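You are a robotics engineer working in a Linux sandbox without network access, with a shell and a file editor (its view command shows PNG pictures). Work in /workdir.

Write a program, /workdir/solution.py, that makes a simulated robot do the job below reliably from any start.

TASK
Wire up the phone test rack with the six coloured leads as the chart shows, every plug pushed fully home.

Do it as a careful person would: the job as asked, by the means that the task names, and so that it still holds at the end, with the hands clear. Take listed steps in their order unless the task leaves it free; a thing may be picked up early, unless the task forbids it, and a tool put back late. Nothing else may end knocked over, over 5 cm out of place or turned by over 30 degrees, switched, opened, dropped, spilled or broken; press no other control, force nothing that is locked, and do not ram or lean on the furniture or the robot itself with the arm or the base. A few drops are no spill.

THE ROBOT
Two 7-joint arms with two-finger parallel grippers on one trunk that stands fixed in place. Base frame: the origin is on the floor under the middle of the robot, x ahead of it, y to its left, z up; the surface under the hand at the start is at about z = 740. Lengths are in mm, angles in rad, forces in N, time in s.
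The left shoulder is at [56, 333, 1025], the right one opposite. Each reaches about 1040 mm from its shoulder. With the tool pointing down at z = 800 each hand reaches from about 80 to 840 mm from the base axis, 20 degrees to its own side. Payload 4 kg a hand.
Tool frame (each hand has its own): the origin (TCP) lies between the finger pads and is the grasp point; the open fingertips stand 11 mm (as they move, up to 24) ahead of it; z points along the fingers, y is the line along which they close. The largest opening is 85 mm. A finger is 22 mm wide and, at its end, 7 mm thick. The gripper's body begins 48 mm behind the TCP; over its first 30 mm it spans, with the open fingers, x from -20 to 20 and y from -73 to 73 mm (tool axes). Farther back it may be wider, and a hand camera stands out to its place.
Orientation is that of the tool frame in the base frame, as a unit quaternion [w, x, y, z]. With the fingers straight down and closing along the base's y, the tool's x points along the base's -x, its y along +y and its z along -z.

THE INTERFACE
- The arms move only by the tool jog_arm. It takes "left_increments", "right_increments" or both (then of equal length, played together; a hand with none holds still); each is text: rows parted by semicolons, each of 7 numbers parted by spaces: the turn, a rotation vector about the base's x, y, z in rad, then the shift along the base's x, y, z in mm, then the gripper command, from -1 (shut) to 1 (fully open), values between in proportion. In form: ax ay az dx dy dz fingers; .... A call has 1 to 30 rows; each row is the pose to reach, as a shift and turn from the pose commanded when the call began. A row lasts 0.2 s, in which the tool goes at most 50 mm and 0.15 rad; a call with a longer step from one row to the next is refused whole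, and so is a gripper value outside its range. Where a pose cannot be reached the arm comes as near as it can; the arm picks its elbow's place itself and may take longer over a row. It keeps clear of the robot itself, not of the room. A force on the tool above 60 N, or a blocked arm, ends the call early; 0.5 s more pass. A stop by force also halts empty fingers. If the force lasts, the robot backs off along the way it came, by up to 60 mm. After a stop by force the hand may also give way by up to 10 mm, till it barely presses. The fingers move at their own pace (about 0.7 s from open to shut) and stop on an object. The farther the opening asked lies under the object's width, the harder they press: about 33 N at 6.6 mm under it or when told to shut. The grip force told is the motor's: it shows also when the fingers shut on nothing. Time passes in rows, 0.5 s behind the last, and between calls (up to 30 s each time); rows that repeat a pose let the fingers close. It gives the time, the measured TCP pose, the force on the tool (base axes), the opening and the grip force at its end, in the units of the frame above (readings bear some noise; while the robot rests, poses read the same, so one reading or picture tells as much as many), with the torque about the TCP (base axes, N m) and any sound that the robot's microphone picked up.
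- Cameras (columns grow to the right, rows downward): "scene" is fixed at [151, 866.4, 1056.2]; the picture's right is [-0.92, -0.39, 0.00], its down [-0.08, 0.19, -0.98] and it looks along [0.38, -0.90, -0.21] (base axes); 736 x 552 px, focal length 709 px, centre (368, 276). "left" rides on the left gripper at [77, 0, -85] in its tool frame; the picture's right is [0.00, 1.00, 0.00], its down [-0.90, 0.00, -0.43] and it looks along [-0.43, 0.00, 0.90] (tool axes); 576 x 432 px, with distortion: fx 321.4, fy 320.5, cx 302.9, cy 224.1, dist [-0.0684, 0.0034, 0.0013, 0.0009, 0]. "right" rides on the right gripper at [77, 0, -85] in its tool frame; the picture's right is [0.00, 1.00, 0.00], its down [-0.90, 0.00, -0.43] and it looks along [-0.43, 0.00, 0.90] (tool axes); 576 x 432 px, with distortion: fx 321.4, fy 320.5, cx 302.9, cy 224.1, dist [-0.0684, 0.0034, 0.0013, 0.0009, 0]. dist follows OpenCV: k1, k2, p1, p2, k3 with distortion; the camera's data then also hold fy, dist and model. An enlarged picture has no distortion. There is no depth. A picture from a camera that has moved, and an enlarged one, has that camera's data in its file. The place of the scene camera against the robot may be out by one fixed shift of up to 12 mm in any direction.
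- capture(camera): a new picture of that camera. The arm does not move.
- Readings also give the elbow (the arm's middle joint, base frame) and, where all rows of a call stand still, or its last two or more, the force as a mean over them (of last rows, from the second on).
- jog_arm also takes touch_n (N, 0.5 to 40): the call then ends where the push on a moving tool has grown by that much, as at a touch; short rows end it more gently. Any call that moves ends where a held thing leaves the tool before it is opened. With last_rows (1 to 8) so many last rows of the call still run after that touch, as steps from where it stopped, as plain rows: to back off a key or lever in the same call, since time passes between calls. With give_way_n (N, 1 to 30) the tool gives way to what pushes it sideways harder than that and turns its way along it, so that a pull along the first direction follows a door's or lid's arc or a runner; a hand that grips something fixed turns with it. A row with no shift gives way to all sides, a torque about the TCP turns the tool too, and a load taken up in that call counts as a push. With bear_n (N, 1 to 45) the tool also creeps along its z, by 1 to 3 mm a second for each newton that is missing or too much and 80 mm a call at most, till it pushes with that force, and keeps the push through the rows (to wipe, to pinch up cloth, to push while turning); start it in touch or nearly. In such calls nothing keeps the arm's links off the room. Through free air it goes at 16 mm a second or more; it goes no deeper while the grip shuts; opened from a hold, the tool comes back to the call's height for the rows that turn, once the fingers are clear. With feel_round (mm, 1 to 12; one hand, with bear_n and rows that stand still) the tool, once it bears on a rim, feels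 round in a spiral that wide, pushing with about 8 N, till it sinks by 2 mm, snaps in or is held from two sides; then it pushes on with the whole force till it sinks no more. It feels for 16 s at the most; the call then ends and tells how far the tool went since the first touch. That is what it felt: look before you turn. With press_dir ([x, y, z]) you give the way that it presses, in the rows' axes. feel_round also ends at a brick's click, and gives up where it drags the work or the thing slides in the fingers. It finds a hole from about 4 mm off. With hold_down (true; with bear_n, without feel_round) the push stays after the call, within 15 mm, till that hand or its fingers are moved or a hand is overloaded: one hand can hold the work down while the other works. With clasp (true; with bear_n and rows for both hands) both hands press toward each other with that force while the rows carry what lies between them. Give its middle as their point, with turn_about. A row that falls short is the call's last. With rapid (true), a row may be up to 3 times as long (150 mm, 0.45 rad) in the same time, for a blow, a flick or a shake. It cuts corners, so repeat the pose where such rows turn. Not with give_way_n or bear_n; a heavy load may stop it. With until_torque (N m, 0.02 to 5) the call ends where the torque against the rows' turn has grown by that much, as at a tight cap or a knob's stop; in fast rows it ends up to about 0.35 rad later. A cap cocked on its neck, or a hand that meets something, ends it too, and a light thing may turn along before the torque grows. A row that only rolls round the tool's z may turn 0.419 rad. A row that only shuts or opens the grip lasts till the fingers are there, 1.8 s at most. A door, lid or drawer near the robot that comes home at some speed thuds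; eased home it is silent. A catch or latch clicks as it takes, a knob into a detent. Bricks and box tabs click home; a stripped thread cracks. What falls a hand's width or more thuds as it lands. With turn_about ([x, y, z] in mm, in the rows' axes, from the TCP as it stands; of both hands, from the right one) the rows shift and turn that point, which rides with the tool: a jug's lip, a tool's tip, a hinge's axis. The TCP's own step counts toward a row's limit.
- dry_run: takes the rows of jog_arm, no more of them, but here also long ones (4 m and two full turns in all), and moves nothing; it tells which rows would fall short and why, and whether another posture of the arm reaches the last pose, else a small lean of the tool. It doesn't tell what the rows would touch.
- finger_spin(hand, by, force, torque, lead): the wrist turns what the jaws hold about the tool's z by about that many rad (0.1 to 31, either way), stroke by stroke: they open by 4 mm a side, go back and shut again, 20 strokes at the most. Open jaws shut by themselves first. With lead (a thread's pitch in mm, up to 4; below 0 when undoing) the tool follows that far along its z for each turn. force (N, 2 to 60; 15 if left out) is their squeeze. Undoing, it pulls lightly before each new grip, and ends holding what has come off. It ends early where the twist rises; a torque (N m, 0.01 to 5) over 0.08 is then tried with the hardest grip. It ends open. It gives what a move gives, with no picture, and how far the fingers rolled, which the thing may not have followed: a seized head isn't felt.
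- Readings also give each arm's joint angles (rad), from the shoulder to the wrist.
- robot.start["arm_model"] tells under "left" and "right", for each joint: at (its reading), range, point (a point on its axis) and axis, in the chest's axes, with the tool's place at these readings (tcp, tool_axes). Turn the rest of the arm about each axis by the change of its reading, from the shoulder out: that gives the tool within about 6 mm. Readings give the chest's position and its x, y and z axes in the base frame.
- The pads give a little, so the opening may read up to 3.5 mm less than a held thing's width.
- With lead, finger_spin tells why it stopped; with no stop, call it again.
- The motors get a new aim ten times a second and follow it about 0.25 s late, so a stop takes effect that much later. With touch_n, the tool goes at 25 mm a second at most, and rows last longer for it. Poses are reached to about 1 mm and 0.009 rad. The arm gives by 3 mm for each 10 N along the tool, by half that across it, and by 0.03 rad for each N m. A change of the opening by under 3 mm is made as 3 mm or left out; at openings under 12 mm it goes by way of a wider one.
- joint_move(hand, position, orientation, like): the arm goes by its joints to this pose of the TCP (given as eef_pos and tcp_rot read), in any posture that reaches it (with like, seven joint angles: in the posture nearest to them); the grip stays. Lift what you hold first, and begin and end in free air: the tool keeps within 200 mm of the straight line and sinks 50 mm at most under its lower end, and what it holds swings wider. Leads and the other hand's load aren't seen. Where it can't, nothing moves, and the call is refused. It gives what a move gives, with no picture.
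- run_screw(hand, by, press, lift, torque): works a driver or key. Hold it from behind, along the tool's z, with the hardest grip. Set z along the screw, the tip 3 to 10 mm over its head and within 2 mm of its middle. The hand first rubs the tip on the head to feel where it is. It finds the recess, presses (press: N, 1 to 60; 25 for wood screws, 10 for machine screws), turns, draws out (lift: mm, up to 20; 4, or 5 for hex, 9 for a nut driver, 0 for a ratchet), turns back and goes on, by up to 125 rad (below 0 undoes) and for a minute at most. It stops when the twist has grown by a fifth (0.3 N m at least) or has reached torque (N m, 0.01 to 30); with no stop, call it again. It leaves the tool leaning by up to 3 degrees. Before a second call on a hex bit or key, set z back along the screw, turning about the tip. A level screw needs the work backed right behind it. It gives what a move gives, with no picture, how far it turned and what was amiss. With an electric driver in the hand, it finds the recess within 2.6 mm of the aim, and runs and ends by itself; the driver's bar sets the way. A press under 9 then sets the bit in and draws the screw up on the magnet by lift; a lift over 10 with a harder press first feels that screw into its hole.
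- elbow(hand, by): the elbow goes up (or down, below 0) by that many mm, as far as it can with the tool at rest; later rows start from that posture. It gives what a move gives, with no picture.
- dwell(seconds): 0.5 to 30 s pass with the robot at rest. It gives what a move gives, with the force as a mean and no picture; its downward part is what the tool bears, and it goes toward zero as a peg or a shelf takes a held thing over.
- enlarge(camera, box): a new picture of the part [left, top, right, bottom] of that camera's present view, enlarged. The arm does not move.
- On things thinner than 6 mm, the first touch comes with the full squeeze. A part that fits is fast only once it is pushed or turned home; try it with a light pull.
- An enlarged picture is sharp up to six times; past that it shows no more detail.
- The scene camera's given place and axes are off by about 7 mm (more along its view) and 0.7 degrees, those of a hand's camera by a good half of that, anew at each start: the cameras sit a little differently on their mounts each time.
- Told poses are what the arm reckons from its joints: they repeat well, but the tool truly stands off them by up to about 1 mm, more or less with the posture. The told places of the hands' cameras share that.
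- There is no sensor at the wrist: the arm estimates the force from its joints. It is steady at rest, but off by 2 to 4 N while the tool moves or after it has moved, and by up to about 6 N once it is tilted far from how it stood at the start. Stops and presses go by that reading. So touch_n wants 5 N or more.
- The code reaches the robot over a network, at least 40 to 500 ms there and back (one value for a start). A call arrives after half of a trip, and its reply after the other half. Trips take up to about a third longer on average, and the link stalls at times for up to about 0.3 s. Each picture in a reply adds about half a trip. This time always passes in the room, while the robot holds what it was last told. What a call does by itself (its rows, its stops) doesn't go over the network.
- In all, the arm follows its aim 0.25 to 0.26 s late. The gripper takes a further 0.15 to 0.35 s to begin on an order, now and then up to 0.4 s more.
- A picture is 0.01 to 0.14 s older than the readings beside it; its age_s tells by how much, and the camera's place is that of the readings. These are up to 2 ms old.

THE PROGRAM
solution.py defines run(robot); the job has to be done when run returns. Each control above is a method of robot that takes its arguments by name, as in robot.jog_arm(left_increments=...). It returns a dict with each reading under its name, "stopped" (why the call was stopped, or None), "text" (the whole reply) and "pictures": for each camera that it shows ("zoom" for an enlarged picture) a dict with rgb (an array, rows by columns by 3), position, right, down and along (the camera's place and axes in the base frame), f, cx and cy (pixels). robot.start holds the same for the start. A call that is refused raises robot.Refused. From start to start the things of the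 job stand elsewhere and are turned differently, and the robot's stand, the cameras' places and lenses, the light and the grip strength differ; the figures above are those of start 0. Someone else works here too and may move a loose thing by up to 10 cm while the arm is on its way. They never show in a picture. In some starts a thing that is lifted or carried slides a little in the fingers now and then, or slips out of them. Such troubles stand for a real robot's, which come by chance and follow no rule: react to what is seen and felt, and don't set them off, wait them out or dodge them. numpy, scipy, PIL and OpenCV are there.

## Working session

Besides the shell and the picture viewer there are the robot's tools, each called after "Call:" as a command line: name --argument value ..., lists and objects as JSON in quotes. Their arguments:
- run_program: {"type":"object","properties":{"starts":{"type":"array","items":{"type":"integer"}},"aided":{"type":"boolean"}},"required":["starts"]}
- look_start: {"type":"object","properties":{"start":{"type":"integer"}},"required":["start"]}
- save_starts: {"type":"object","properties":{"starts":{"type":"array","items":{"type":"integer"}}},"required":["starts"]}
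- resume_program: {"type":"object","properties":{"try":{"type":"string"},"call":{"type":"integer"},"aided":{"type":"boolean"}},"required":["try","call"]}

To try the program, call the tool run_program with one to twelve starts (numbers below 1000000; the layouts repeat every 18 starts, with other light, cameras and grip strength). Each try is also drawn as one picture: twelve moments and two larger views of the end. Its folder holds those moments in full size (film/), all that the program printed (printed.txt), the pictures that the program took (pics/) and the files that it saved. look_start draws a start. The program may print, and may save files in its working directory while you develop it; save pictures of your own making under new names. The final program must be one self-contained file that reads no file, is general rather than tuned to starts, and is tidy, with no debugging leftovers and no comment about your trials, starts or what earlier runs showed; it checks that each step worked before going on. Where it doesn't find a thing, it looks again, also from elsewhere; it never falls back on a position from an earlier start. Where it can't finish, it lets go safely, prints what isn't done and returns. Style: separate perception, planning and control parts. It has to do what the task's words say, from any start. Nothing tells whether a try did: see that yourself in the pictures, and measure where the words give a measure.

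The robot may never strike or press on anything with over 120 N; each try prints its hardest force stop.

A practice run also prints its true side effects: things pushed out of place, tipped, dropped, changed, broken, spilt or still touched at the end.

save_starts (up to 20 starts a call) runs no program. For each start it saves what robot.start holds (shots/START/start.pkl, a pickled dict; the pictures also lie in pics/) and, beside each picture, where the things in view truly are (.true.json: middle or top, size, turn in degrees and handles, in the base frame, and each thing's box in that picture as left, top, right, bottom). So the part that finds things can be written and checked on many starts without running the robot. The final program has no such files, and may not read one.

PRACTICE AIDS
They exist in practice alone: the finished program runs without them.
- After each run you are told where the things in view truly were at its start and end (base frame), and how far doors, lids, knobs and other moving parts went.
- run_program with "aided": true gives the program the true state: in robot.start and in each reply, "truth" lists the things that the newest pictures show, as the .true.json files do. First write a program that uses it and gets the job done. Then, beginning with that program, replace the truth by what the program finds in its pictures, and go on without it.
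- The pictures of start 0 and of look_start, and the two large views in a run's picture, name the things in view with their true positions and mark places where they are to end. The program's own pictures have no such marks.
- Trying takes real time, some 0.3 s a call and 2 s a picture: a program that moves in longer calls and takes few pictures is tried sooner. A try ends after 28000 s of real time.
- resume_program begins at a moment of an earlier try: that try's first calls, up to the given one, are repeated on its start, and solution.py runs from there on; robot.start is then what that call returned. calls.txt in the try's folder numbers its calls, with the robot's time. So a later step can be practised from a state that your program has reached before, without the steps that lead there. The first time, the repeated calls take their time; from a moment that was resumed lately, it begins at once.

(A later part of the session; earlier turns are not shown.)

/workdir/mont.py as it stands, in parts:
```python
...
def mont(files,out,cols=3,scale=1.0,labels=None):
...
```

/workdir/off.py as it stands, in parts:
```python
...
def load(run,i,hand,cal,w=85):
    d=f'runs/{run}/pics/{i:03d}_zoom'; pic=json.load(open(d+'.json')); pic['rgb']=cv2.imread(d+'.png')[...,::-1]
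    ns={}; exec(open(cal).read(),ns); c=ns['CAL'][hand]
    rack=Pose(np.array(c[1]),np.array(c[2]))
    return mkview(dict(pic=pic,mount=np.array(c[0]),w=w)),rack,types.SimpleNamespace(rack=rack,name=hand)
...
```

```bash
cd /workdir && cat src/r_job.py
```

```text
# ======================================================================================
# The job
# ======================================================================================

SURVEY_SPOTS = {"left": (70, 270), "right": (-90, -290)}
VIEWPOINTS = ((0, 0), (0, -80), (0, 80), (-70, 0))
SEARCH_SPOTS = (0, 130, -130, 260, -260, 400, -400)
CHECK_GROUPS = (("supply",), ("blue phone", "red phone"), ("hub 12 V", "hub 1", "hub 2"),
                ("hub 3", "meter in"), ("meter out", "jig USB"), ("jig audio", "speaker"))
HOME_GAP = 2.0      # a plug whose body shows farther than this from the device's face isn't home


class Job:
    """Keeps track of the leads and works through the chart."""

    def __init__(self, robot):
        self.rig = Rig(robot)
        self.hand = None
        self.loose = []
        self.plugged = set()
        self.setbacks = dict.fromkeys(SOCKETS, 0)
        self.misses = dict.fromkeys(SOCKETS, 0)
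        self.bad_places = {name: [] for name in SOCKETS}
        self.hemmed_in = set()      # sockets whose plug had something in the fingers' way
        self.deferred = set()       # sockets whose plug can't be got at till something else has moved
        self.strayed = set()        # leads that may have fallen

    def open_sockets(self):
        return [name for name in SOCKETS if name not in self.plugged]

    def open_kinds(self, colour):
        """The kinds as which a lead's loose plugs may show."""
        kinds = {socket_kind(name) for name in CHART[colour] if name not in self.plugged}
        return kinds | {kind.tipped for kind in kinds if colour in self.strayed}

    def use(self, name):
        """Makes this hand the working one; the other waits out of the way."""
        if self.hand is not None and self.hand.name != name:
            park(self.hand)
        self.hand = self.rig.hands[name]
        return self.hand

    def use_hand_for(self, *alongs):
        return self.use(hand_for(self.hand.rack, *alongs))

    def prepare(self):
        """Finds the rack and calibrates both hands against it. Returns whether it did."""
        hands = list(self.rig.hands.values())
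        rack = locate_rack(hands)
        if rack is None:
            return False
        for hand in hands:
            hand.rack = rack
            set_posture(hand)
            park(hand)
        return any(self.survey(aside) for aside in (0, 22, -22, 40))

    def survey(self, aside):
        """Calibrates each hand and looks over its half of the bench. Returns whether they agree on the rack."""
        for name, spots in SURVEY_SPOTS.items():
            if not calibrate(self.use(name), aside):
                return False
            for along in spots:
                self.scan(-115, along, 200)
        left, right = self.rig.hands.values()
        return np.linalg.norm(left.rack.p - right.rack.p) < 4.0

    def scan(self, back, along, half_width=170):
        """Looks down on a place and notes the loose plugs that show there. One that is missed is kept in mind."""
        view = look_down(self.hand, [back, along, -SOCKET_HEIGHT], half_width)
        scan = Scan(view, self.hand.rack, obstacles(self.plugged))
        keep(scan.view, "survey")  #dbg
        for plug in filter(scan.shows, self.loose):
            plug.match = 0.0
        lying = set(CHART) - hanging_colours(self.plugged)
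        for colour in {socket_colour(name) for name in self.open_sockets()}:
            for plug in scan.plugs(colour, self.open_kinds(colour)):
                cords = scan.cords(lying - {colour}, besides=plug)
                plug.crowded = bool(scan.cover(cords, plug.pose(landing_points(plug.kind))) > 0.04)
                self.forget(plug)
                self.loose.append(plug)
        return scan

    def forget(self, plug):
        self.loose = [other for other in self.loose if np.linalg.norm(other.middle - plug.middle) > 12]

    def next_step(self):
        return next_step(self.loose, self.plugged, self.setbacks, self.deferred)

    def inspect(self, plug, socket):
        """A scan of the place where the plug for a socket is thought to lie: from right above, or else from aside,
        past what hangs over it. A plug that shows in none is forgotten."""
        plug.match = 0.0
        for back, aside in VIEWPOINTS:
            scan = self.scan(min(plug.middle[0], -60) + back, plug.middle[1] + aside)
            if any(other.match and name == socket for other, name in pairings(self.loose, self.plugged)):
                break
            say(" * MISSED", socket, back, aside)  #dbg
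            self.strayed.add(plug.colour)
        self.loose = [other for other in self.loose if other is not plug]
        return scan

    def choose(self):
        """The next plug, its socket and a scan from above it, or None."""
        for looks in range(8):
            step = self.next_step()
            if step is None:
                return None
            plug, socket = step
            hand = self.use_hand_for(plug.middle[1], SOCKETS[socket][0])
            scan = self.inspect(plug, socket)
            steps = [self.next_step()] if looks < 2 else pairings(self.loose, self.plugged)
            for other, socket in filter(None, steps):
                same = other.colour == plug.colour and np.linalg.norm(other.middle - plug.middle) < 30
                at_hand = looks >= 2 or hand_for(hand.rack, other.middle[1], SOCKETS[socket][0]) == hand.name
                if same and at_hand and other.match and scan.shows(other):
                    return other, socket, scan
        return None

    def search(self):
        """Looks all over the bench for the plugs of open sockets. Returns one to work on as choose does, or None."""
        self.strayed = set(CHART)
        wanted = [SOCKETS[name][0] for name in self.open_sockets() if self.setbacks[name] < MOST_SETBACKS]
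        for back in (-80, -190) if wanted else ():
            for along in sorted(SEARCH_SPOTS, key=lambda along: np.abs(np.subtract(wanted, along)).min()):
                self.use_hand_for(along)
                scan = self.scan(back, along)
                step = self.next_step()
                if step:
                    return self.choose() or (*step, scan)
        return None

    def work_on(self, plug, socket, scan):
        """One try at getting a plug into its socket, or else to a better place on the bench."""
        hand = self.hand
        say(plug.colour, socket, round(plug.match, 2), plug.crowded, desc(plug.pose), self.rig.readings["time_s"], hand.name[0])  #dbg
        waiting = [other for other, _ in pairings(self.loose, self.plugged)]
        too_soon = buries(plug, socket, waiting) and not self.setbacks[socket]
        approach = plan_approach(hand, scan, plug, self.plugged, hand.failed, None if too_soon else socket)
        say(" ", approach)  #dbg
        stuck = approach is None or socket in self.hemmed_in
        tug = plan_tug(hand, scan, plug, self.plugged, hand.failed) if stuck else None
        if not tug and not approach:
            self.setbacks[socket] += socket in self.deferred
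            self.deferred.add(socket)
            return
        self.hemmed_in.discard(socket)
        self.deferred.clear()
        if tug:
            self.draw_out(scan, plug, socket, *tug)
        else:
            self.pick_up(scan, plug, socket, approach)
        self.setbacks[socket] += socket not in self.plugged

    def pick_up(self, scan, plug, socket, approach):
        """Takes a plug by its body and, if the grasp will do, goes on to the socket."""
        hand = self.hand
        seen = hover(hand, plug, approach) and look_closely(hand, plug, self.open_kinds(plug.colour))
        if not seen:
            if self.setbacks[socket]:
                self.hemmed_in.add(socket)
            rise(hand)
            return
        if socket_kind(socket) not in (seen.kind, seen.kind.tipped):
            socket = other_end(socket)
        held, landed = take(hand, seen, approach)
        if landed > 1.8 or seen.kind.on_side or not holds(hand, seen.kind):
            self.bad_places[socket].append(seen.middle)
            self.strayed.add(plug.colour)
            approach.direct = False
        if not 6 < hand.opening < seen.kind.width + JAW_SLACK - 1:
            if landed > 4:
                self.hemmed_in.add(socket)
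            hand.grip(seen.kind.width + JAW_SLACK)
            withdraw(hand, approach)
        elif not approach.direct:
            self.put_aside(scan, seen, held, socket, 14.0)
        else:
            withdraw(hand, approach)
            self.plug_in(scan, seen, held, socket)

    def plug_in(self, scan, plug, held, socket):
        """Puts the held plug into the socket, or else back on the bench; plug tells how it lay.
        One that goes in time and again without a snap is left there and pushed from behind."""
        hand = self.hand
        presented = holds(hand, plug.kind) and present(hand, held, socket)
        entered = presented and insert(hand, *presented, plug.kind, feel=self.misses[socket] > 0)
        if entered and (self.rig.snapped or self.misses[socket] >= 2):
            let_go(hand, plug.kind)
            self.forget(plug)
            if self.rig.snapped:
                self.plugged.add(socket)
            else:
                self.check([socket], doubted=True)
            return
        self.misses[socket] += bool(presented)
        back_off(hand)
        if hand.opening > 1:
            self.put_aside(scan, plug, held, socket, CARRY_HEIGHT)

    def draw_out(self, scan, plug, socket, stretch, approach):
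        """Draws a plug that the fingers can't get at into the open by a stretch of its cord."""
        hand = self.hand
        say(" * TUG", stretch.middle.round(), approach.lean, approach.turned, approach.offset)  #dbg
        if not hover(hand, stretch, approach):
            rise(hand)
            return
        take(hand, stretch, approach)
        if 1 < hand.opening < 7.5:
            self.bad_places[socket].append(plug.middle)
            self.put_aside(scan, plug, hand.pose.inverse() @ hand.rack @ plug.pose, socket, 8.0)
        else:
            hand.failed.append(grasp_for(stretch, approach.lean, approach.turned))
            hand.grip(CORD.width + JAW_SLACK)
            withdraw(hand, approach)

    def put_aside(self, scan, plug, held, socket, lift):
        """Lays the held plug down where it is easy to take; plug tells how it lay."""
        grasp = plug.pose @ held.inverse()
        rest = plan_rest(self.hand, scan, plug, grasp, socket, self.plugged, self.bad_places[socket]) or plug.pose
        say(" aside", desc(rest))  #dbg
        lay_down(self.hand, held, plug.kind, rest, lift)
        if plug.kind.on_side:
            topple(self.hand, plug.kind, (-1) ** self.setbacks[socket])
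        rise(self.hand)
        self.forget(plug)
        self.loose.append(Plug(plug.colour, plug.kind, rest))

    def check(self, names, doubted=False):
        """Looks at neighbouring sockets from above, pushes home what stands out or is doubted,
        and notes which are plugged."""
        places = [SOCKETS[name][0] for name in names]
        hand = self.use_hand_for(*places)
        for pushes_left in (2, 1, 0):
            view = look_down(hand, [-22, np.mean(places), 0], np.ptp(places) * 0.6 + 50)
            seated = {name: find_seated(view, hand.rack, name, name in self.plugged) for name in names}
            standing = {name: plug for name, plug in seated.items() if plug and (doubted or plug.pose.p[0] < -HOME_GAP)}
            if not standing or not pushes_left:
                break
            for name, plug in standing.items():
                push_from_behind(hand, name, max(0.0, -plug.pose.p[0]))
            doubted = False
        self.plugged -= set(names)
        self.plugged |= {name for name, plug in seated.items() if plug and name not in standing}

    def wire(self):
        """Works till a last look at all sockets finds every plug home, or nothing more can be done."""
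        checked = False
        for _ in range(120):
            step = self.choose() or (checked and self.search())
            if step:
                self.work_on(*step)
            elif checked:
                return
            else:
                for names in CHECK_GROUPS:
                    self.check(names)
            checked = not step


def run(robot):
    job = Job(robot)
    try:
        if job.prepare():
            job.wire()
        else:
            print("The rack could not be located.")
    except robot.Refused as refusal:
        print("A move was refused:", refusal)
    for hand in job.rig.hands.values():
        if hand.rack is not None:
            retire(hand)
    missing = [f"{socket_colour(name)} lead in {name}" for name in job.open_sockets()]
    print("Not done: " + ", ".join(missing) if missing else "All twelve plugs are home.")
```

```bash
cd /workdir && cat mont.py; for d in runs/044_* runs/045_*; do echo $d enlarge=$(grep -c enlarge $d/calls.txt) jm=$(grep -c joint_move $d/calls.txt) elbow=$(grep -c elbow $d/calls.txt); done; ls runs/045_start46150/pics | head -20; cat runs/045_start46150/pics/$(ls runs/045_start46150/pics | grep json | sed -n 20p)
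```

```text
import sys,cv2,numpy as np
def mont(files,out,cols=3,scale=1.0,labels=None):
    ims=[cv2.imread(f) if isinstance(f,str) else f for f in files]
    H=max(i.shape[0] for i in ims); W=max(i.shape[1] for i in ims)
    rows=(len(ims)+cols-1)//cols
    M=np.zeros((rows*H,cols*W,3),np.uint8)
    for k,i in enumerate(ims):
        i=i.copy()
        lab=labels[k] if labels else (files[k].split('/')[-1][:-4] if isinstance(files[k],str) else str(k))
        cv2.putText(i,lab,(5,15),0,0.5,(255,0,255),1)
        M[k//cols*H:k//cols*H+i.shape[0],k%cols*W:k%cols*W+i.shape[1]]=i
    if scale!=1: M=cv2.resize(M,None,fx=scale,fy=scale,interpolation=cv2.INTER_AREA)
    cv2.imwrite(out,M)
if __name__=='__main__':
    mont(sys.argv[3:],sys.argv[1],int(sys.argv[2]))
runs/044_start30006 enlarge=56 jm=4 elbow=1
runs/044_start31015 enlarge=59 jm=4 elbow=1
runs/044_start32024 enlarge=61 jm=4 elbow=0
runs/044_start33033 enlarge=59 jm=5 elbow=0
runs/044_start34042 enlarge=61 jm=4 elbow=2
runs/044_start35051 enlarge=59 jm=4 elbow=1
runs/044_start36060 enlarge=57 jm=5 elbow=0
runs/044_start37069 enlarge=58 jm=4 elbow=2
runs/044_start38078 enlarge=77 jm=4 elbow=1
runs/044_start39087 enlarge=56 jm=4 elbow=0
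runs/044_start40096 enlarge=58 jm=4 elbow=0
runs/044_start41105 enlarge=62 jm=4 elbow=2
runs/045_start42114 enlarge=57 jm=4 elbow=2
runs/045_start43123 enlarge=58 jm=4 elbow=1
runs/045_start44132 enlarge=56 jm=4 elbow=3
runs/045_start45141 enlarge=56 jm=4 elbow=1
runs/045_start46150 enlarge=63 jm=4 elbow=2
runs/045_start47159 enlarge=56 jm=4 elbow=1
000_left.json
000_left.png
000_right.json
000_right.png
000_scene.json
000_scene.png
014_zoom.json
014_zoom.png
016_zoom.json
016_zoom.png
019_zoom.json
019_zoom.png
021_zoom.json
021_zoom.png
024_zoom.json
024_zoom.png
026_zoom.json
026_zoom.png
029_zoom.json
029_zoom.png
{"position": [366.9, -307.9, 865.3], "right": [0.0005, 1.0, -0.0016], "down": [0.737, 0.0006, 0.6759], "along": [0.6759, -0.0016, -0.737], "f": 1014.0, "cx": 318.9, "cy": -43.1, "age_s": 0.09}
```

```bash
cd /workdir && cat src/m_planning.py
```

```text
# ======================================================================================
# Planning (all in the rack's frame)
# ======================================================================================

GRIP_POINT = -13.5      # where along a plug the fingertips' middle goes
JAW_SLACK = 5.0         # how much wider than a plug the fingers come down
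TIP_CLEARANCE = 0.8
PUSH_SAG = 0.05         # the hand loses this much of its lean under a firm push
MOST_SETBACKS = 15      # tries at one socket before it is given up


def hand_for(rack, *alongs):
    """The hand for work at these places along the rack: the nearer one, unless the other waits there."""
    if max(alongs) > 130 or min(alongs) < -130:
        return "left" if np.mean(alongs) > 0 else "right"
    return "left" if rack([0, np.mean(alongs), 0])[1] > 0 else "right"


def grasp_for(plug, lean, turned=False):
    """The tool's pose for taking a plug off the bench; turned, the hand faces the plug's cord."""
    axes = tool_axes(heading(plug.pose.yaw + np.pi * turned), lean)
    tip = plug.pose([GRIP_POINT, 0, 0])
    lifted = max(0.0, tip[2] + SOCKET_HEIGHT - plug.kind.height / 2 - 1.5)
    tip[2] = TIP_CLEARANCE + FINGER_WIDTH / 2 * abs(np.sin(lean)) + lifted - SOCKET_HEIGHT
    return Pose(tip - fingertip_reach(plug.kind.width) * axes[:, 2], axes)


def seated_boxes(name):
    along, half = SOCKETS[name][0], socket_kind(name).width / 2
    return [((-BODY_LENGTH, along - half, -6), (0, along + half, 6)),
            ((SLEEVE_END - 10, along - 4, -6), (0, along + 4, 4))]


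def obstacles(plugged):
    """Boxes (low and high corner) that the gripper must not meet: the devices and the plugs in them."""
    return np.array(rack_boxes() + [box for name in plugged for box in seated_boxes(name)], float)


def room(points, boxes):
    """For each set of points, the least distance to any of the boxes."""
    points = points[..., None, :]
    gaps = np.maximum(np.maximum(boxes[:, 0] - points, points - boxes[:, 1]), 0)
    return np.linalg.norm(gaps, axis=-1).min(axis=(-1, -2))


def facing_of(tool):
    return np.arctan2(-tool.R[0, 1], tool.R[1, 1])


def within_reach(hand, tool):
    """Whether the arm takes this pose at ease and stays off the wall to the rack's right."""
    wrist = tool([0, 0, -WRIST_SETBACK])
    stretch = np.linalg.norm(hand.rack(wrist) - SHOULDERS[hand.name])
    return 255 < stretch < 685 and abs(facing_of(tool)) < 1.9 and wrist[1] > -450


def plan_look_down(hand, place):
    """The tool's pose for a picture of a place from as nearly straight above as the arm reaches."""
    for lean, back in ((-0.25, 0), (-0.12, 35), (0.0, 70)):
        axes = tool_axes(np.eye(3), lean)
        tool = Pose(np.array([place[0] - back, place[1], 236]) - axes @ hand.camera_seat.p, axes)
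        if within_reach(hand, tool):
            break
    return tool


def can_push(tool, kind):
    """Whether the gripper stays off the devices in this pose, also as it sags under the push."""
    sagged = tool.nudged([0, 0, 0, 0, PUSH_SAG, 0])
    return room(sagged(gripper_points(kind.width)), np.array(rack_boxes(), float)) > 0.5


def tail_of(name):
    return np.array([SLEEVE_END, SOCKETS[name][0]])


def hanging_colours(plugged):
    return {socket_colour(name) for name in plugged}


def landing_points(kind):
    """Where, beside a plug on the bench (its frame), a cord would get under the fingertips."""
    beside = kind.width / 2 + np.arange(2.0, JAW_SLACK / 2 + FINGER_THICKNESS + 1, 1.5)
    return block(np.arange(-26, -4, 2), np.r_[-beside, beside], [2 - kind.height / 2])


def shaft_points(kind):
    """The space above a plug (its frame) in which a hanging cord would get between the fingers."""
    half = (kind.width + JAW_SLACK) / 2 + FINGER_THICKNESS
    return block(np.arange(-34, 9, 3), np.linspace(-half, half, 11), [8, 25, 42])


@dataclass(eq=False)
class Approach:
    """How to take a plug: come down at an offset from it, so as to push hanging cords aside on the way to it."""
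    lean: float
    turned: bool
    offset: np.ndarray
    direct: bool        # whether the plug can go into its socket from this grasp


def plan_approach(hand, scan, plug, plugged, failed, socket=None):
    """The best way to take a plug, if possible one that leads straight into the socket, or None.
    It keeps away from the grasps that have failed."""
    boxes, points = obstacles(plugged), gripper_points(plug.kind.width + JAW_SLACK)
    offsets = block(np.arange(-48, 49, 4), np.arange(-48, 49, 4), [0])
    cords = scan.cords(hanging_colours(plugged), besides=plug)
    crossed = scan.cover(cords, plug.pose(shaft_points(plug.kind)) + offsets[:, None])
    offsets = offsets[np.argsort(3000 * crossed + np.linalg.norm(offsets, axis=1))[:120]]
    grasps = [(lean, turned, False) for lean in (0.0, 0.15, -0.15, 0.3, -0.3, 0.45, -0.45, 0.6)
              for turned in (False, True)]
    if socket:
        home = Plug(plug.colour, plug.kind, Pose(socket_place(socket), np.eye(3)))
        grasps = [(lean, False, True) for lean in (LEAN, 0.22, 0.38, 0.15, 0.08)
                  if can_push(grasp_for(home, lean), plug.kind)] + grasps
    for lean, turned, direct in grasps:
        grasp = grasp_for(plug, lean, turned)
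        if not within_reach(hand, grasp) or room(grasp(points), boxes) < 3 or any(map(grasp.is_near, failed)):
            continue
        for offset in offsets:
            path = np.array([offset * share + UP * height for share, height in
                             ((0.33, 12), (0.67, 12), (1, 12), (1, 25), (1, 40), (1, 55))])
            if within_reach(hand, grasp.shifted(offset)) and room(grasp(points) + path[:, None], boxes).min() > 3:
                return Approach(lean, turned, offset, direct)
    return None


def plan_tug(hand, scan, plug, plugged, failed):
    """A stretch of a plug's cord by which to draw the plug out of a tight place, with the way to it, or None."""
    others = scan.cords(set(CHART) - {plug.colour}, besides=plug)
    for pose in list(scan.follow_cord(plug))[1::2]:
        front = np.r_[pose([-GRIP_POINT, 0, 0])[:2], CORD_RADIUS - SOCKET_HEIGHT]
        stretch = Plug(plug.colour, CORD, Pose(front, pose.R))
        under, beside = (stretch.pose(block(np.arange(-26, 0, 2), across, [0]))
                         for across in (range(-9, 10), (-9, -6, 6, 9)))
        if scan.cover(others, under) < 0.02 and scan.cover(scan.layers[plug.colour], beside) < 0.1:
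            approach = plan_approach(hand, scan, stretch, plugged, failed)
            if approach:
                return stretch, approach
    return None


@cache
def blocking_sockets(plug):
    """The sockets in which a plug would bar the fingers' way down to this one."""
    points = grasp_for(plug, LEAN)(gripper_points(plug.kind.width + JAW_SLACK))
    way = np.vstack([points + UP * height for height in (0, 20, 40)])
    return {name for name in SOCKETS if room(way, np.array(seated_boxes(name), float)) < 5}


def overhangs(socket, middles):
    """Whether the cord from this socket would hang over plugs with their middles at these places."""
    return (np.abs(middles[..., 1] - SOCKETS[socket][0]) < 35) & (middles[..., 0] > -140)


def rest_poses(scan, plug, grasp, socket, plugged, avoid):
    """Poses on the bench for a plug that the tool holds as in grasp, the best first: facing the rack, near,
    clear of cords, with no hanging cord on the way there, and away from the places in avoid."""
    facing = facing_of(grasp)
    yaw = plug.pose.yaw + np.clip(facing - plug.pose.yaw, -1.5, 1.5) - facing
    lying = Pose(np.zeros(3), heading(yaw)) @ PLUG_MIDDLE.inverse()
    middles = block(np.arange(-190, -70, 7), plug.middle[1] + np.arange(-112, 113, 7),
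                    [plug.kind.height / 2 - SOCKET_HEIGHT])
    wanted = block(np.arange(-38, 18, 3), np.arange(-21, 22, 3), [0, 20])
    taken = scan.cords(CHART, besides=plug) + ~scan.seen * np.float32(0.1)
    costs = 3000 * scan.cover(taken, lying(wanted) + middles[:, None])
    costs += np.linalg.norm(middles - plug.middle, axis=1) + 0.5 * np.maximum(-130 - middles[:, 0], 0)
    tip = grasp([0, 0, fingertip_reach(plug.kind.width)])
    ways = middles + lying(plug.pose.inverse()(tip)) - tip
    fingers = tip + block((-11, 0, 11), (-14, -7, 0, 7, 14), (15, 40))
    swept = np.concatenate([fingers + share * ways[:, None] for share in np.linspace(0.1, 1, 10)], axis=1)
    hanging = scan.cords(hanging_colours(plugged), besides=plug)
    costs += 150 * np.linalg.norm(ways, axis=1) * scan.cover(hanging, swept)
    costs += sum(4 * overhangs(name, middles) for name in SOCKETS if name != socket)
    costs += sum(200 * (np.linalg.norm(middles[:, :2] - place[:2], axis=1) < 20) for place in avoid)
    for name in set(CHART[plug.colour]) & set(plugged):
        costs += 1000 * (np.linalg.norm(middles[:, :2] - tail_of(name), axis=1) > 260)
    return [lying.shifted(middle) for middle in middles[np.argsort(costs)[:150]]]


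def plan_rest(hand, scan, plug, grasp, socket, plugged, avoid):
    """The best of the rest poses in which the hand can lay the plug down and take it again, or None."""
    boxes, shut, opened = obstacles(plugged), gripper_points(plug.kind.width), gripper_points(plug.kind.width + 12)
    for rest in rest_poses(scan, plug, grasp, socket, plugged, avoid):
        goal = rest @ plug.pose.inverse() @ grasp
        tools = [goal] + [grasp_for(Plug(plug.colour, plug.kind, rest), 0.22)] * int(abs(rest.yaw) < 1)
        way = np.array([between(grasp, goal, share)(shut) + UP * 8 for share in np.arange(0.1, 1, 0.1)])
        if (all(within_reach(hand, tool) and room(tool(opened), boxes) > 6 for tool in tools)
                and room(way, boxes).min() > 1):
            return rest
    return None


def pairings(loose, plugged):
    """The clearest loose plugs, each with the open socket that it seems to belong in.
    Where both ends are alike, left goes to left."""
    for colour, ends in CHART.items():
        sockets = [name for name in ends if name not in plugged]
        plugs = sorted((plug for plug in loose if plug.colour == colour), key=lambda plug: -plug.middle[1])
        count = min(len(plugs), len(sockets))
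        ways = (list(zip(some, names)) for some in combinations(plugs, count) for names in permutations(sockets, count))
        yield from max(ways, key=lambda way: sum(plug.match + (plug.kind == socket_kind(name)) for plug, name in way))


def buries(plug, socket, loose):
    """How many other loose plugs would be out of the fingers' reach once this plug is in the socket."""
    return sum(socket in blocking_sockets(other) for other in loose if other is not plug)


def next_step(loose, plugged, setbacks, deferred):
    """The plug and socket to do next, or None: from right to left, unless that would bury another plug.
    Deferred sockets come last."""
    pairs = list(pairings(loose, plugged))
    waiting = [plug for plug, _ in pairs]

    def cost(pair):
        plug, socket = pair
        overhung = sum(overhangs(socket, other.middle) for other in waiting if other is not plug)
        order = 0.6 * (len(CHART) - list(CHART).index(plug.colour)) + 0.1 * (socket == CHART[plug.colour][0])
        hindrance = 20 * buries(plug, socket, waiting) + 2 * overhung + 8 * plug.crowded
        return socket in deferred, order + hindrance + 1.5 * setbacks[socket]

    return min((pair for pair in pairs if setbacks[pair[1]] < MOST_SETBACKS), key=cost, default=None)
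```

```bash
cd /workdir && cat > seq.py <<'E'
# sequence of picture kinds per try: D = look down (high), n = near the bench, h = held before the socket
import glob,json,sys,os
import numpy as np
for a in sys.argv[1:]:
  for d in sorted(glob.glob(f'runs/{a}*')):
    out=[]
    for f in sorted(glob.glob(d+'/pics/*_zoom.json')):
        j=json.load(open(f)); z=j['position'][2]; n=int(os.path.basename(f)[:3])
        out.append((n,'D' if z>1000 else 'n' if z>900 else 'h',round(z)))
    print(d.split('/')[1],''.join(k for _,k,_ in out))
    if '-v' in sys.argv: print(out)
E
python seq.py 044 045; python seq.py 045_start46150 -v
```

```text
044_start30006 hhnnnDDhhnnnDDDhhDhhDhhDhhDhhDhhDhhDhhDhhDhhDhhDhhDDDDDD
044_start31015 hhnnnDDhhhnnnDDDhhDhhDhhDhhDhhDhhDhhDhhDDDhhDhhDhhDhhDDDDDD
044_start32024 hhnnnDDhhnnnDDDnDhhDhhDhhDhhDhhDhhDhhDDhhDhhDnDhhDhhDhhDDDDDD
044_start33033 hhnnnDDhhnnnDDDnDnhDhhDhhDhhDhhDhhDhhDDhhDhhDhhDhhDhhDDDDDD
044_start34042 hhnnnDDhhnnnDDDhhDhhDDDhhDDhhDDhhDhhDDhhDhhDhhDhhDhhDhhDDDDDD
044_start35051 hhnnnDDhhhnnnDDDhhDhhDhhDhhDhhDhhDhhDhhDhhDDDhhDhhDhhDDDDDD
044_start36060 hhnnnDDhhnnnDDDhhDhhDhhDhhDhhDhhDhhDhhDhhDhhDhhDDhhDDDDDD
044_start37069 hhhnnnDDhhhnnnDDDhhDhhDhhDhhDhhDhhDhhDhhDhhDhhDhhDhhDDDDDD
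044_start38078 hhnnnDDhhnnnDDDhhDhhDhhDhhDhhDhhDhhDhhDhhDhhDDhDhDDhhDDDDhDDnDDDDhDhDhhDDDDDD
044_start39087 hhnnnDDhhnnnDDDhhDhhDhhDhhDhhDhhDhhDhhDhhDhhDhhDhhDDDDDD
044_start40096 hhhnnnDDhhnnnDDDhhDhhDhhDhhDhhDhhDhhDhhDhhDhhDhhDDhhDDDDDD
044_start41105 hhhnnnDDhhnnnDDDhhDhhDhhDhhDhhDDhhDDhhDhhDhhDDDhhDDhhDhhDDDDDD
045_start42114 hhnnnDDhhnnnDDDhhDhhDhhDhhDhhDhhDhhDhhDhhDDhhDhhDhhDDDDDD
045_start43123 hhnnnDDhhnnnDDDhhDhhDhhDhhDhhDhhDhhDhhDhhDhhDhhDhDhhDDDDDD
045_start44132 hhnnnDDhhnnnDDDhhDhhDhhDhhDhhDhhDhhDhhDhhDhhDhhDhhDDDDDD
045_start45141 hhnnnDDhhnnnDDDhhDhhDhhDhhDhhDhhDhhDhhDhhDhhDhhDhhDDDDDD
045_start46150 hhnnnDDhhnnnDDDhhDhhDhhDhhDhhDhhDhhDhhDhhDhhDhDDhhDhDDDhhDDDDDD
045_start47159 hhnnnDDhhnnnDDDhhDhhDhhDhhDhhDhhDhhDhhDhhDhhDhhDhhDDDDDD
045_start46150 hhnnnDDhhnnnDDDhhDhhDhhDhhDhhDhhDhhDhhDhhDhhDhDDhhDhDDDhhDDDDDD
[(14, 'h', 863), (16, 'h', 863), (19, 'n', 954), (21, 'n', 907), (24, 'n', 907), (26, 'D', 1022), (29, 'D', 1021), (34, 'h', 862), (36, 'h', 863), (39, 'n', 954), (41, 'n', 908), (43, 'n', 908), (46, 'D', 1022), (48, 'D', 1022), (51, 'D', 1022), (56, 'h', 887), (68, 'h', 865), (86, 'D', 1022), (89, 'h', 887), (101, 'h', 868), (115, 'D', 1022), (119, 'h', 887), (130, 'h', 866), (143, 'D', 1022), (146, 'h', 887), (158, 'h', 866), (170, 'D', 1022), (173, 'h', 888), (185, 'h', 866), (199, 'D', 1021), (202, 'h', 886), (213, 'h', 866), (227, 'D', 1021), (231, 'h', 887), (242, 'h', 866), (253, 'D', 1020), (257, 'h', 888), (267, 'h', 866), (280, 'D', 1021), (284, 'h', 888), (294, 'h', 866), (308, 'D', 1021), (311, 'h', 887), (322, 'h', 865), (336, 'D', 1021), (339, 'h', 894), (350, 'D', 1021), (365, 'D', 1021), (369, 'h', 894), (379, 'h', 872), (393, 'D', 1021), (396, 'h', 895), (407, 'D', 1021), (423, 'D', 1021), (426, 'D', 1020), (429, 'h', 895), (439, 'h',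 872), (451, 'D', 1022), (453, 'D', 1021), (455, 'D', 1022), (458, 'D', 1022), (460, 'D', 1022), (462, 'D', 1022)]
```

```bash
cd /workdir && cat > odd2.py <<'E'
import glob,json,sys,os,re
import numpy as np,cv2
from mont import mont
ims=[];labs=[]
for a in sys.argv[1:]:
  for d in sorted(glob.glob(f'runs/{a}*')):
    fs=sorted(glob.glob(d+'/pics/*_zoom.json'))
    s=''.join('D' if json.load(open(f))['position'][2]>1000 else 'h' for f in fs)
    first=[m.end() for m in re.finditer('DD',s)][1]
    picks=[m for m in re.finditer('h+',s) if m.start()>first]
    print(d,len(picks),[os.path.basename(fs[m.start()])[:3] for m in picks if len(m[0])!=2])
E
python odd2.py 044 045
python - <<'E'
import cv2
from mont import mont
d='runs/045_start46150/pics/'
ns=[336,339,350,365,369,393,396,407,423,426,429,439]
mont([cv2.resize(cv2.imread(f'{d}{n:03d}_zoom.png'),(400,300),interpolation=cv2.INTER_AREA) for n in ns],'v/a.png',4,1,[str(n) for n in ns])
E
```

```text
runs/044_start30006 12 []
runs/044_start31015 12 []
runs/044_start32024 14 ['054', '332']
runs/044_start33033 13 ['054']
runs/044_start34042 12 []
runs/044_start35051 12 []
runs/044_start36060 12 []
runs/044_start37069 12 []
runs/044_start38078 18 ['347', '363', '426', '456', '482', '498']
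runs/044_start39087 12 []
runs/044_start40096 12 []
runs/044_start41105 12 []
runs/045_start42114 12 []
runs/045_start43123 13 ['365']
runs/045_start44132 12 []
runs/045_start45141 12 []
runs/045_start46150 14 ['339', '396']
runs/045_start47159 12 []
```

View /workdir/v/a.png

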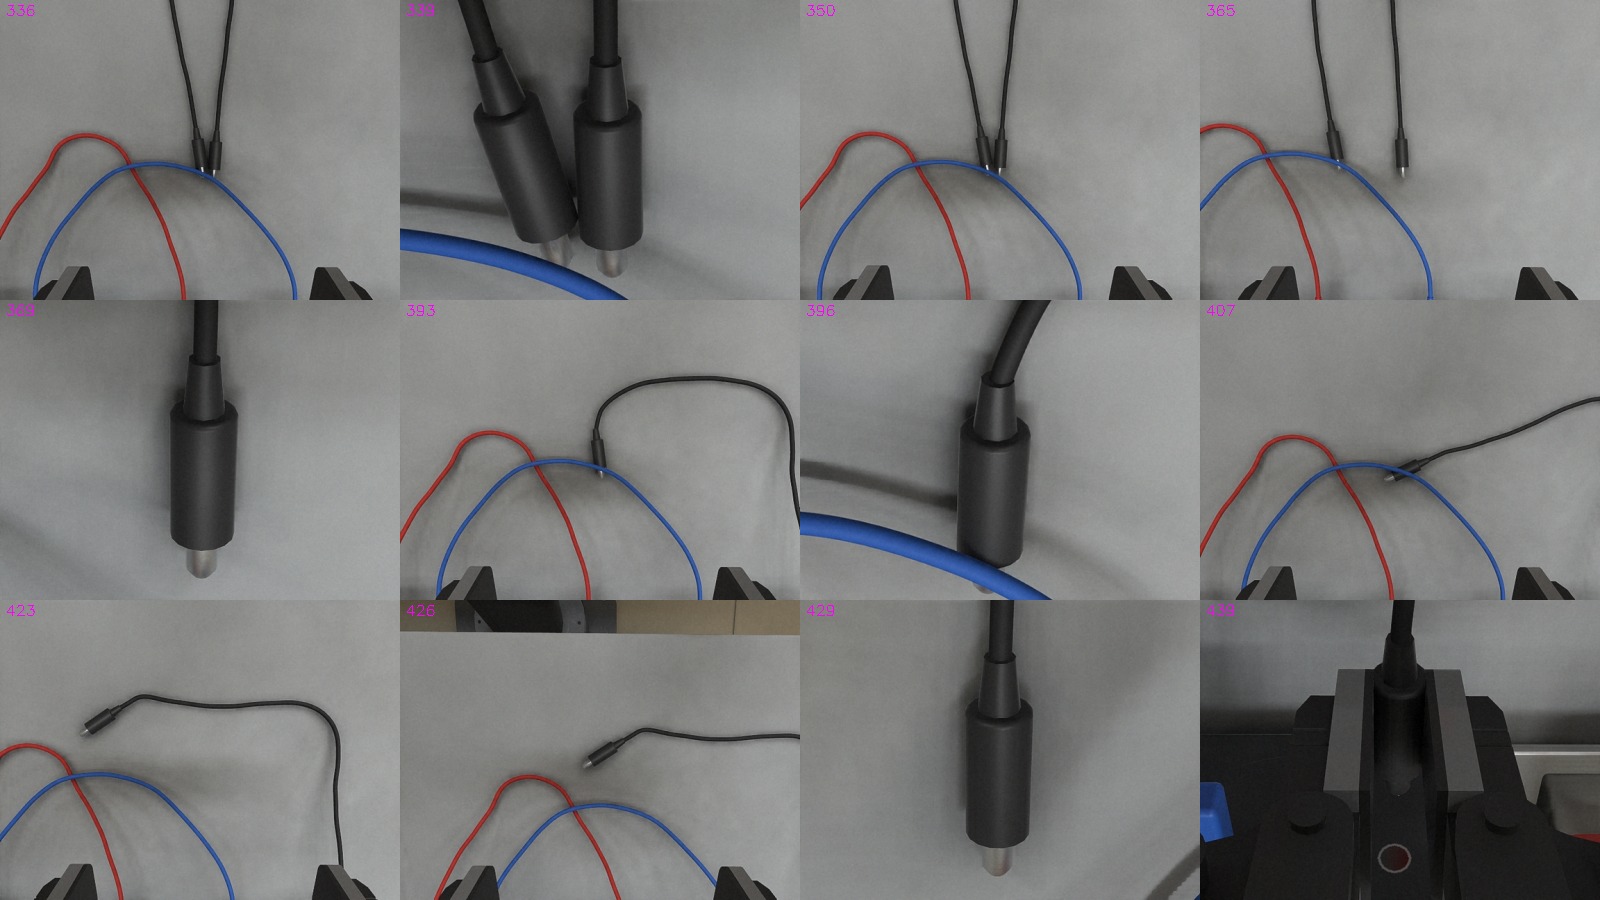

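```bash
cd /workdir && python - <<'E'
import cv2,glob,os
from mont import mont
ims=[];labs=[]
for d,n in (('044_start32024',54),('044_start32024',332),('044_start33033',54),('045_start43123',365)):
    fs=sorted(glob.glob(f'runs/{d}/pics/*_zoom.png'))
    k=[int(os.path.basename(f)[:3]) for f in fs].index(n)
    for f in fs[k-1:k+3]:
        ims.append(cv2.resize(cv2.imread(f),(360,270),interpolation=cv2.INTER_AREA)); labs.append(d[9:]+' '+os.path.basename(f)[:3])
mont(ims,'v/a.png',4,1,labs)
E
```

```text
(no output)
```

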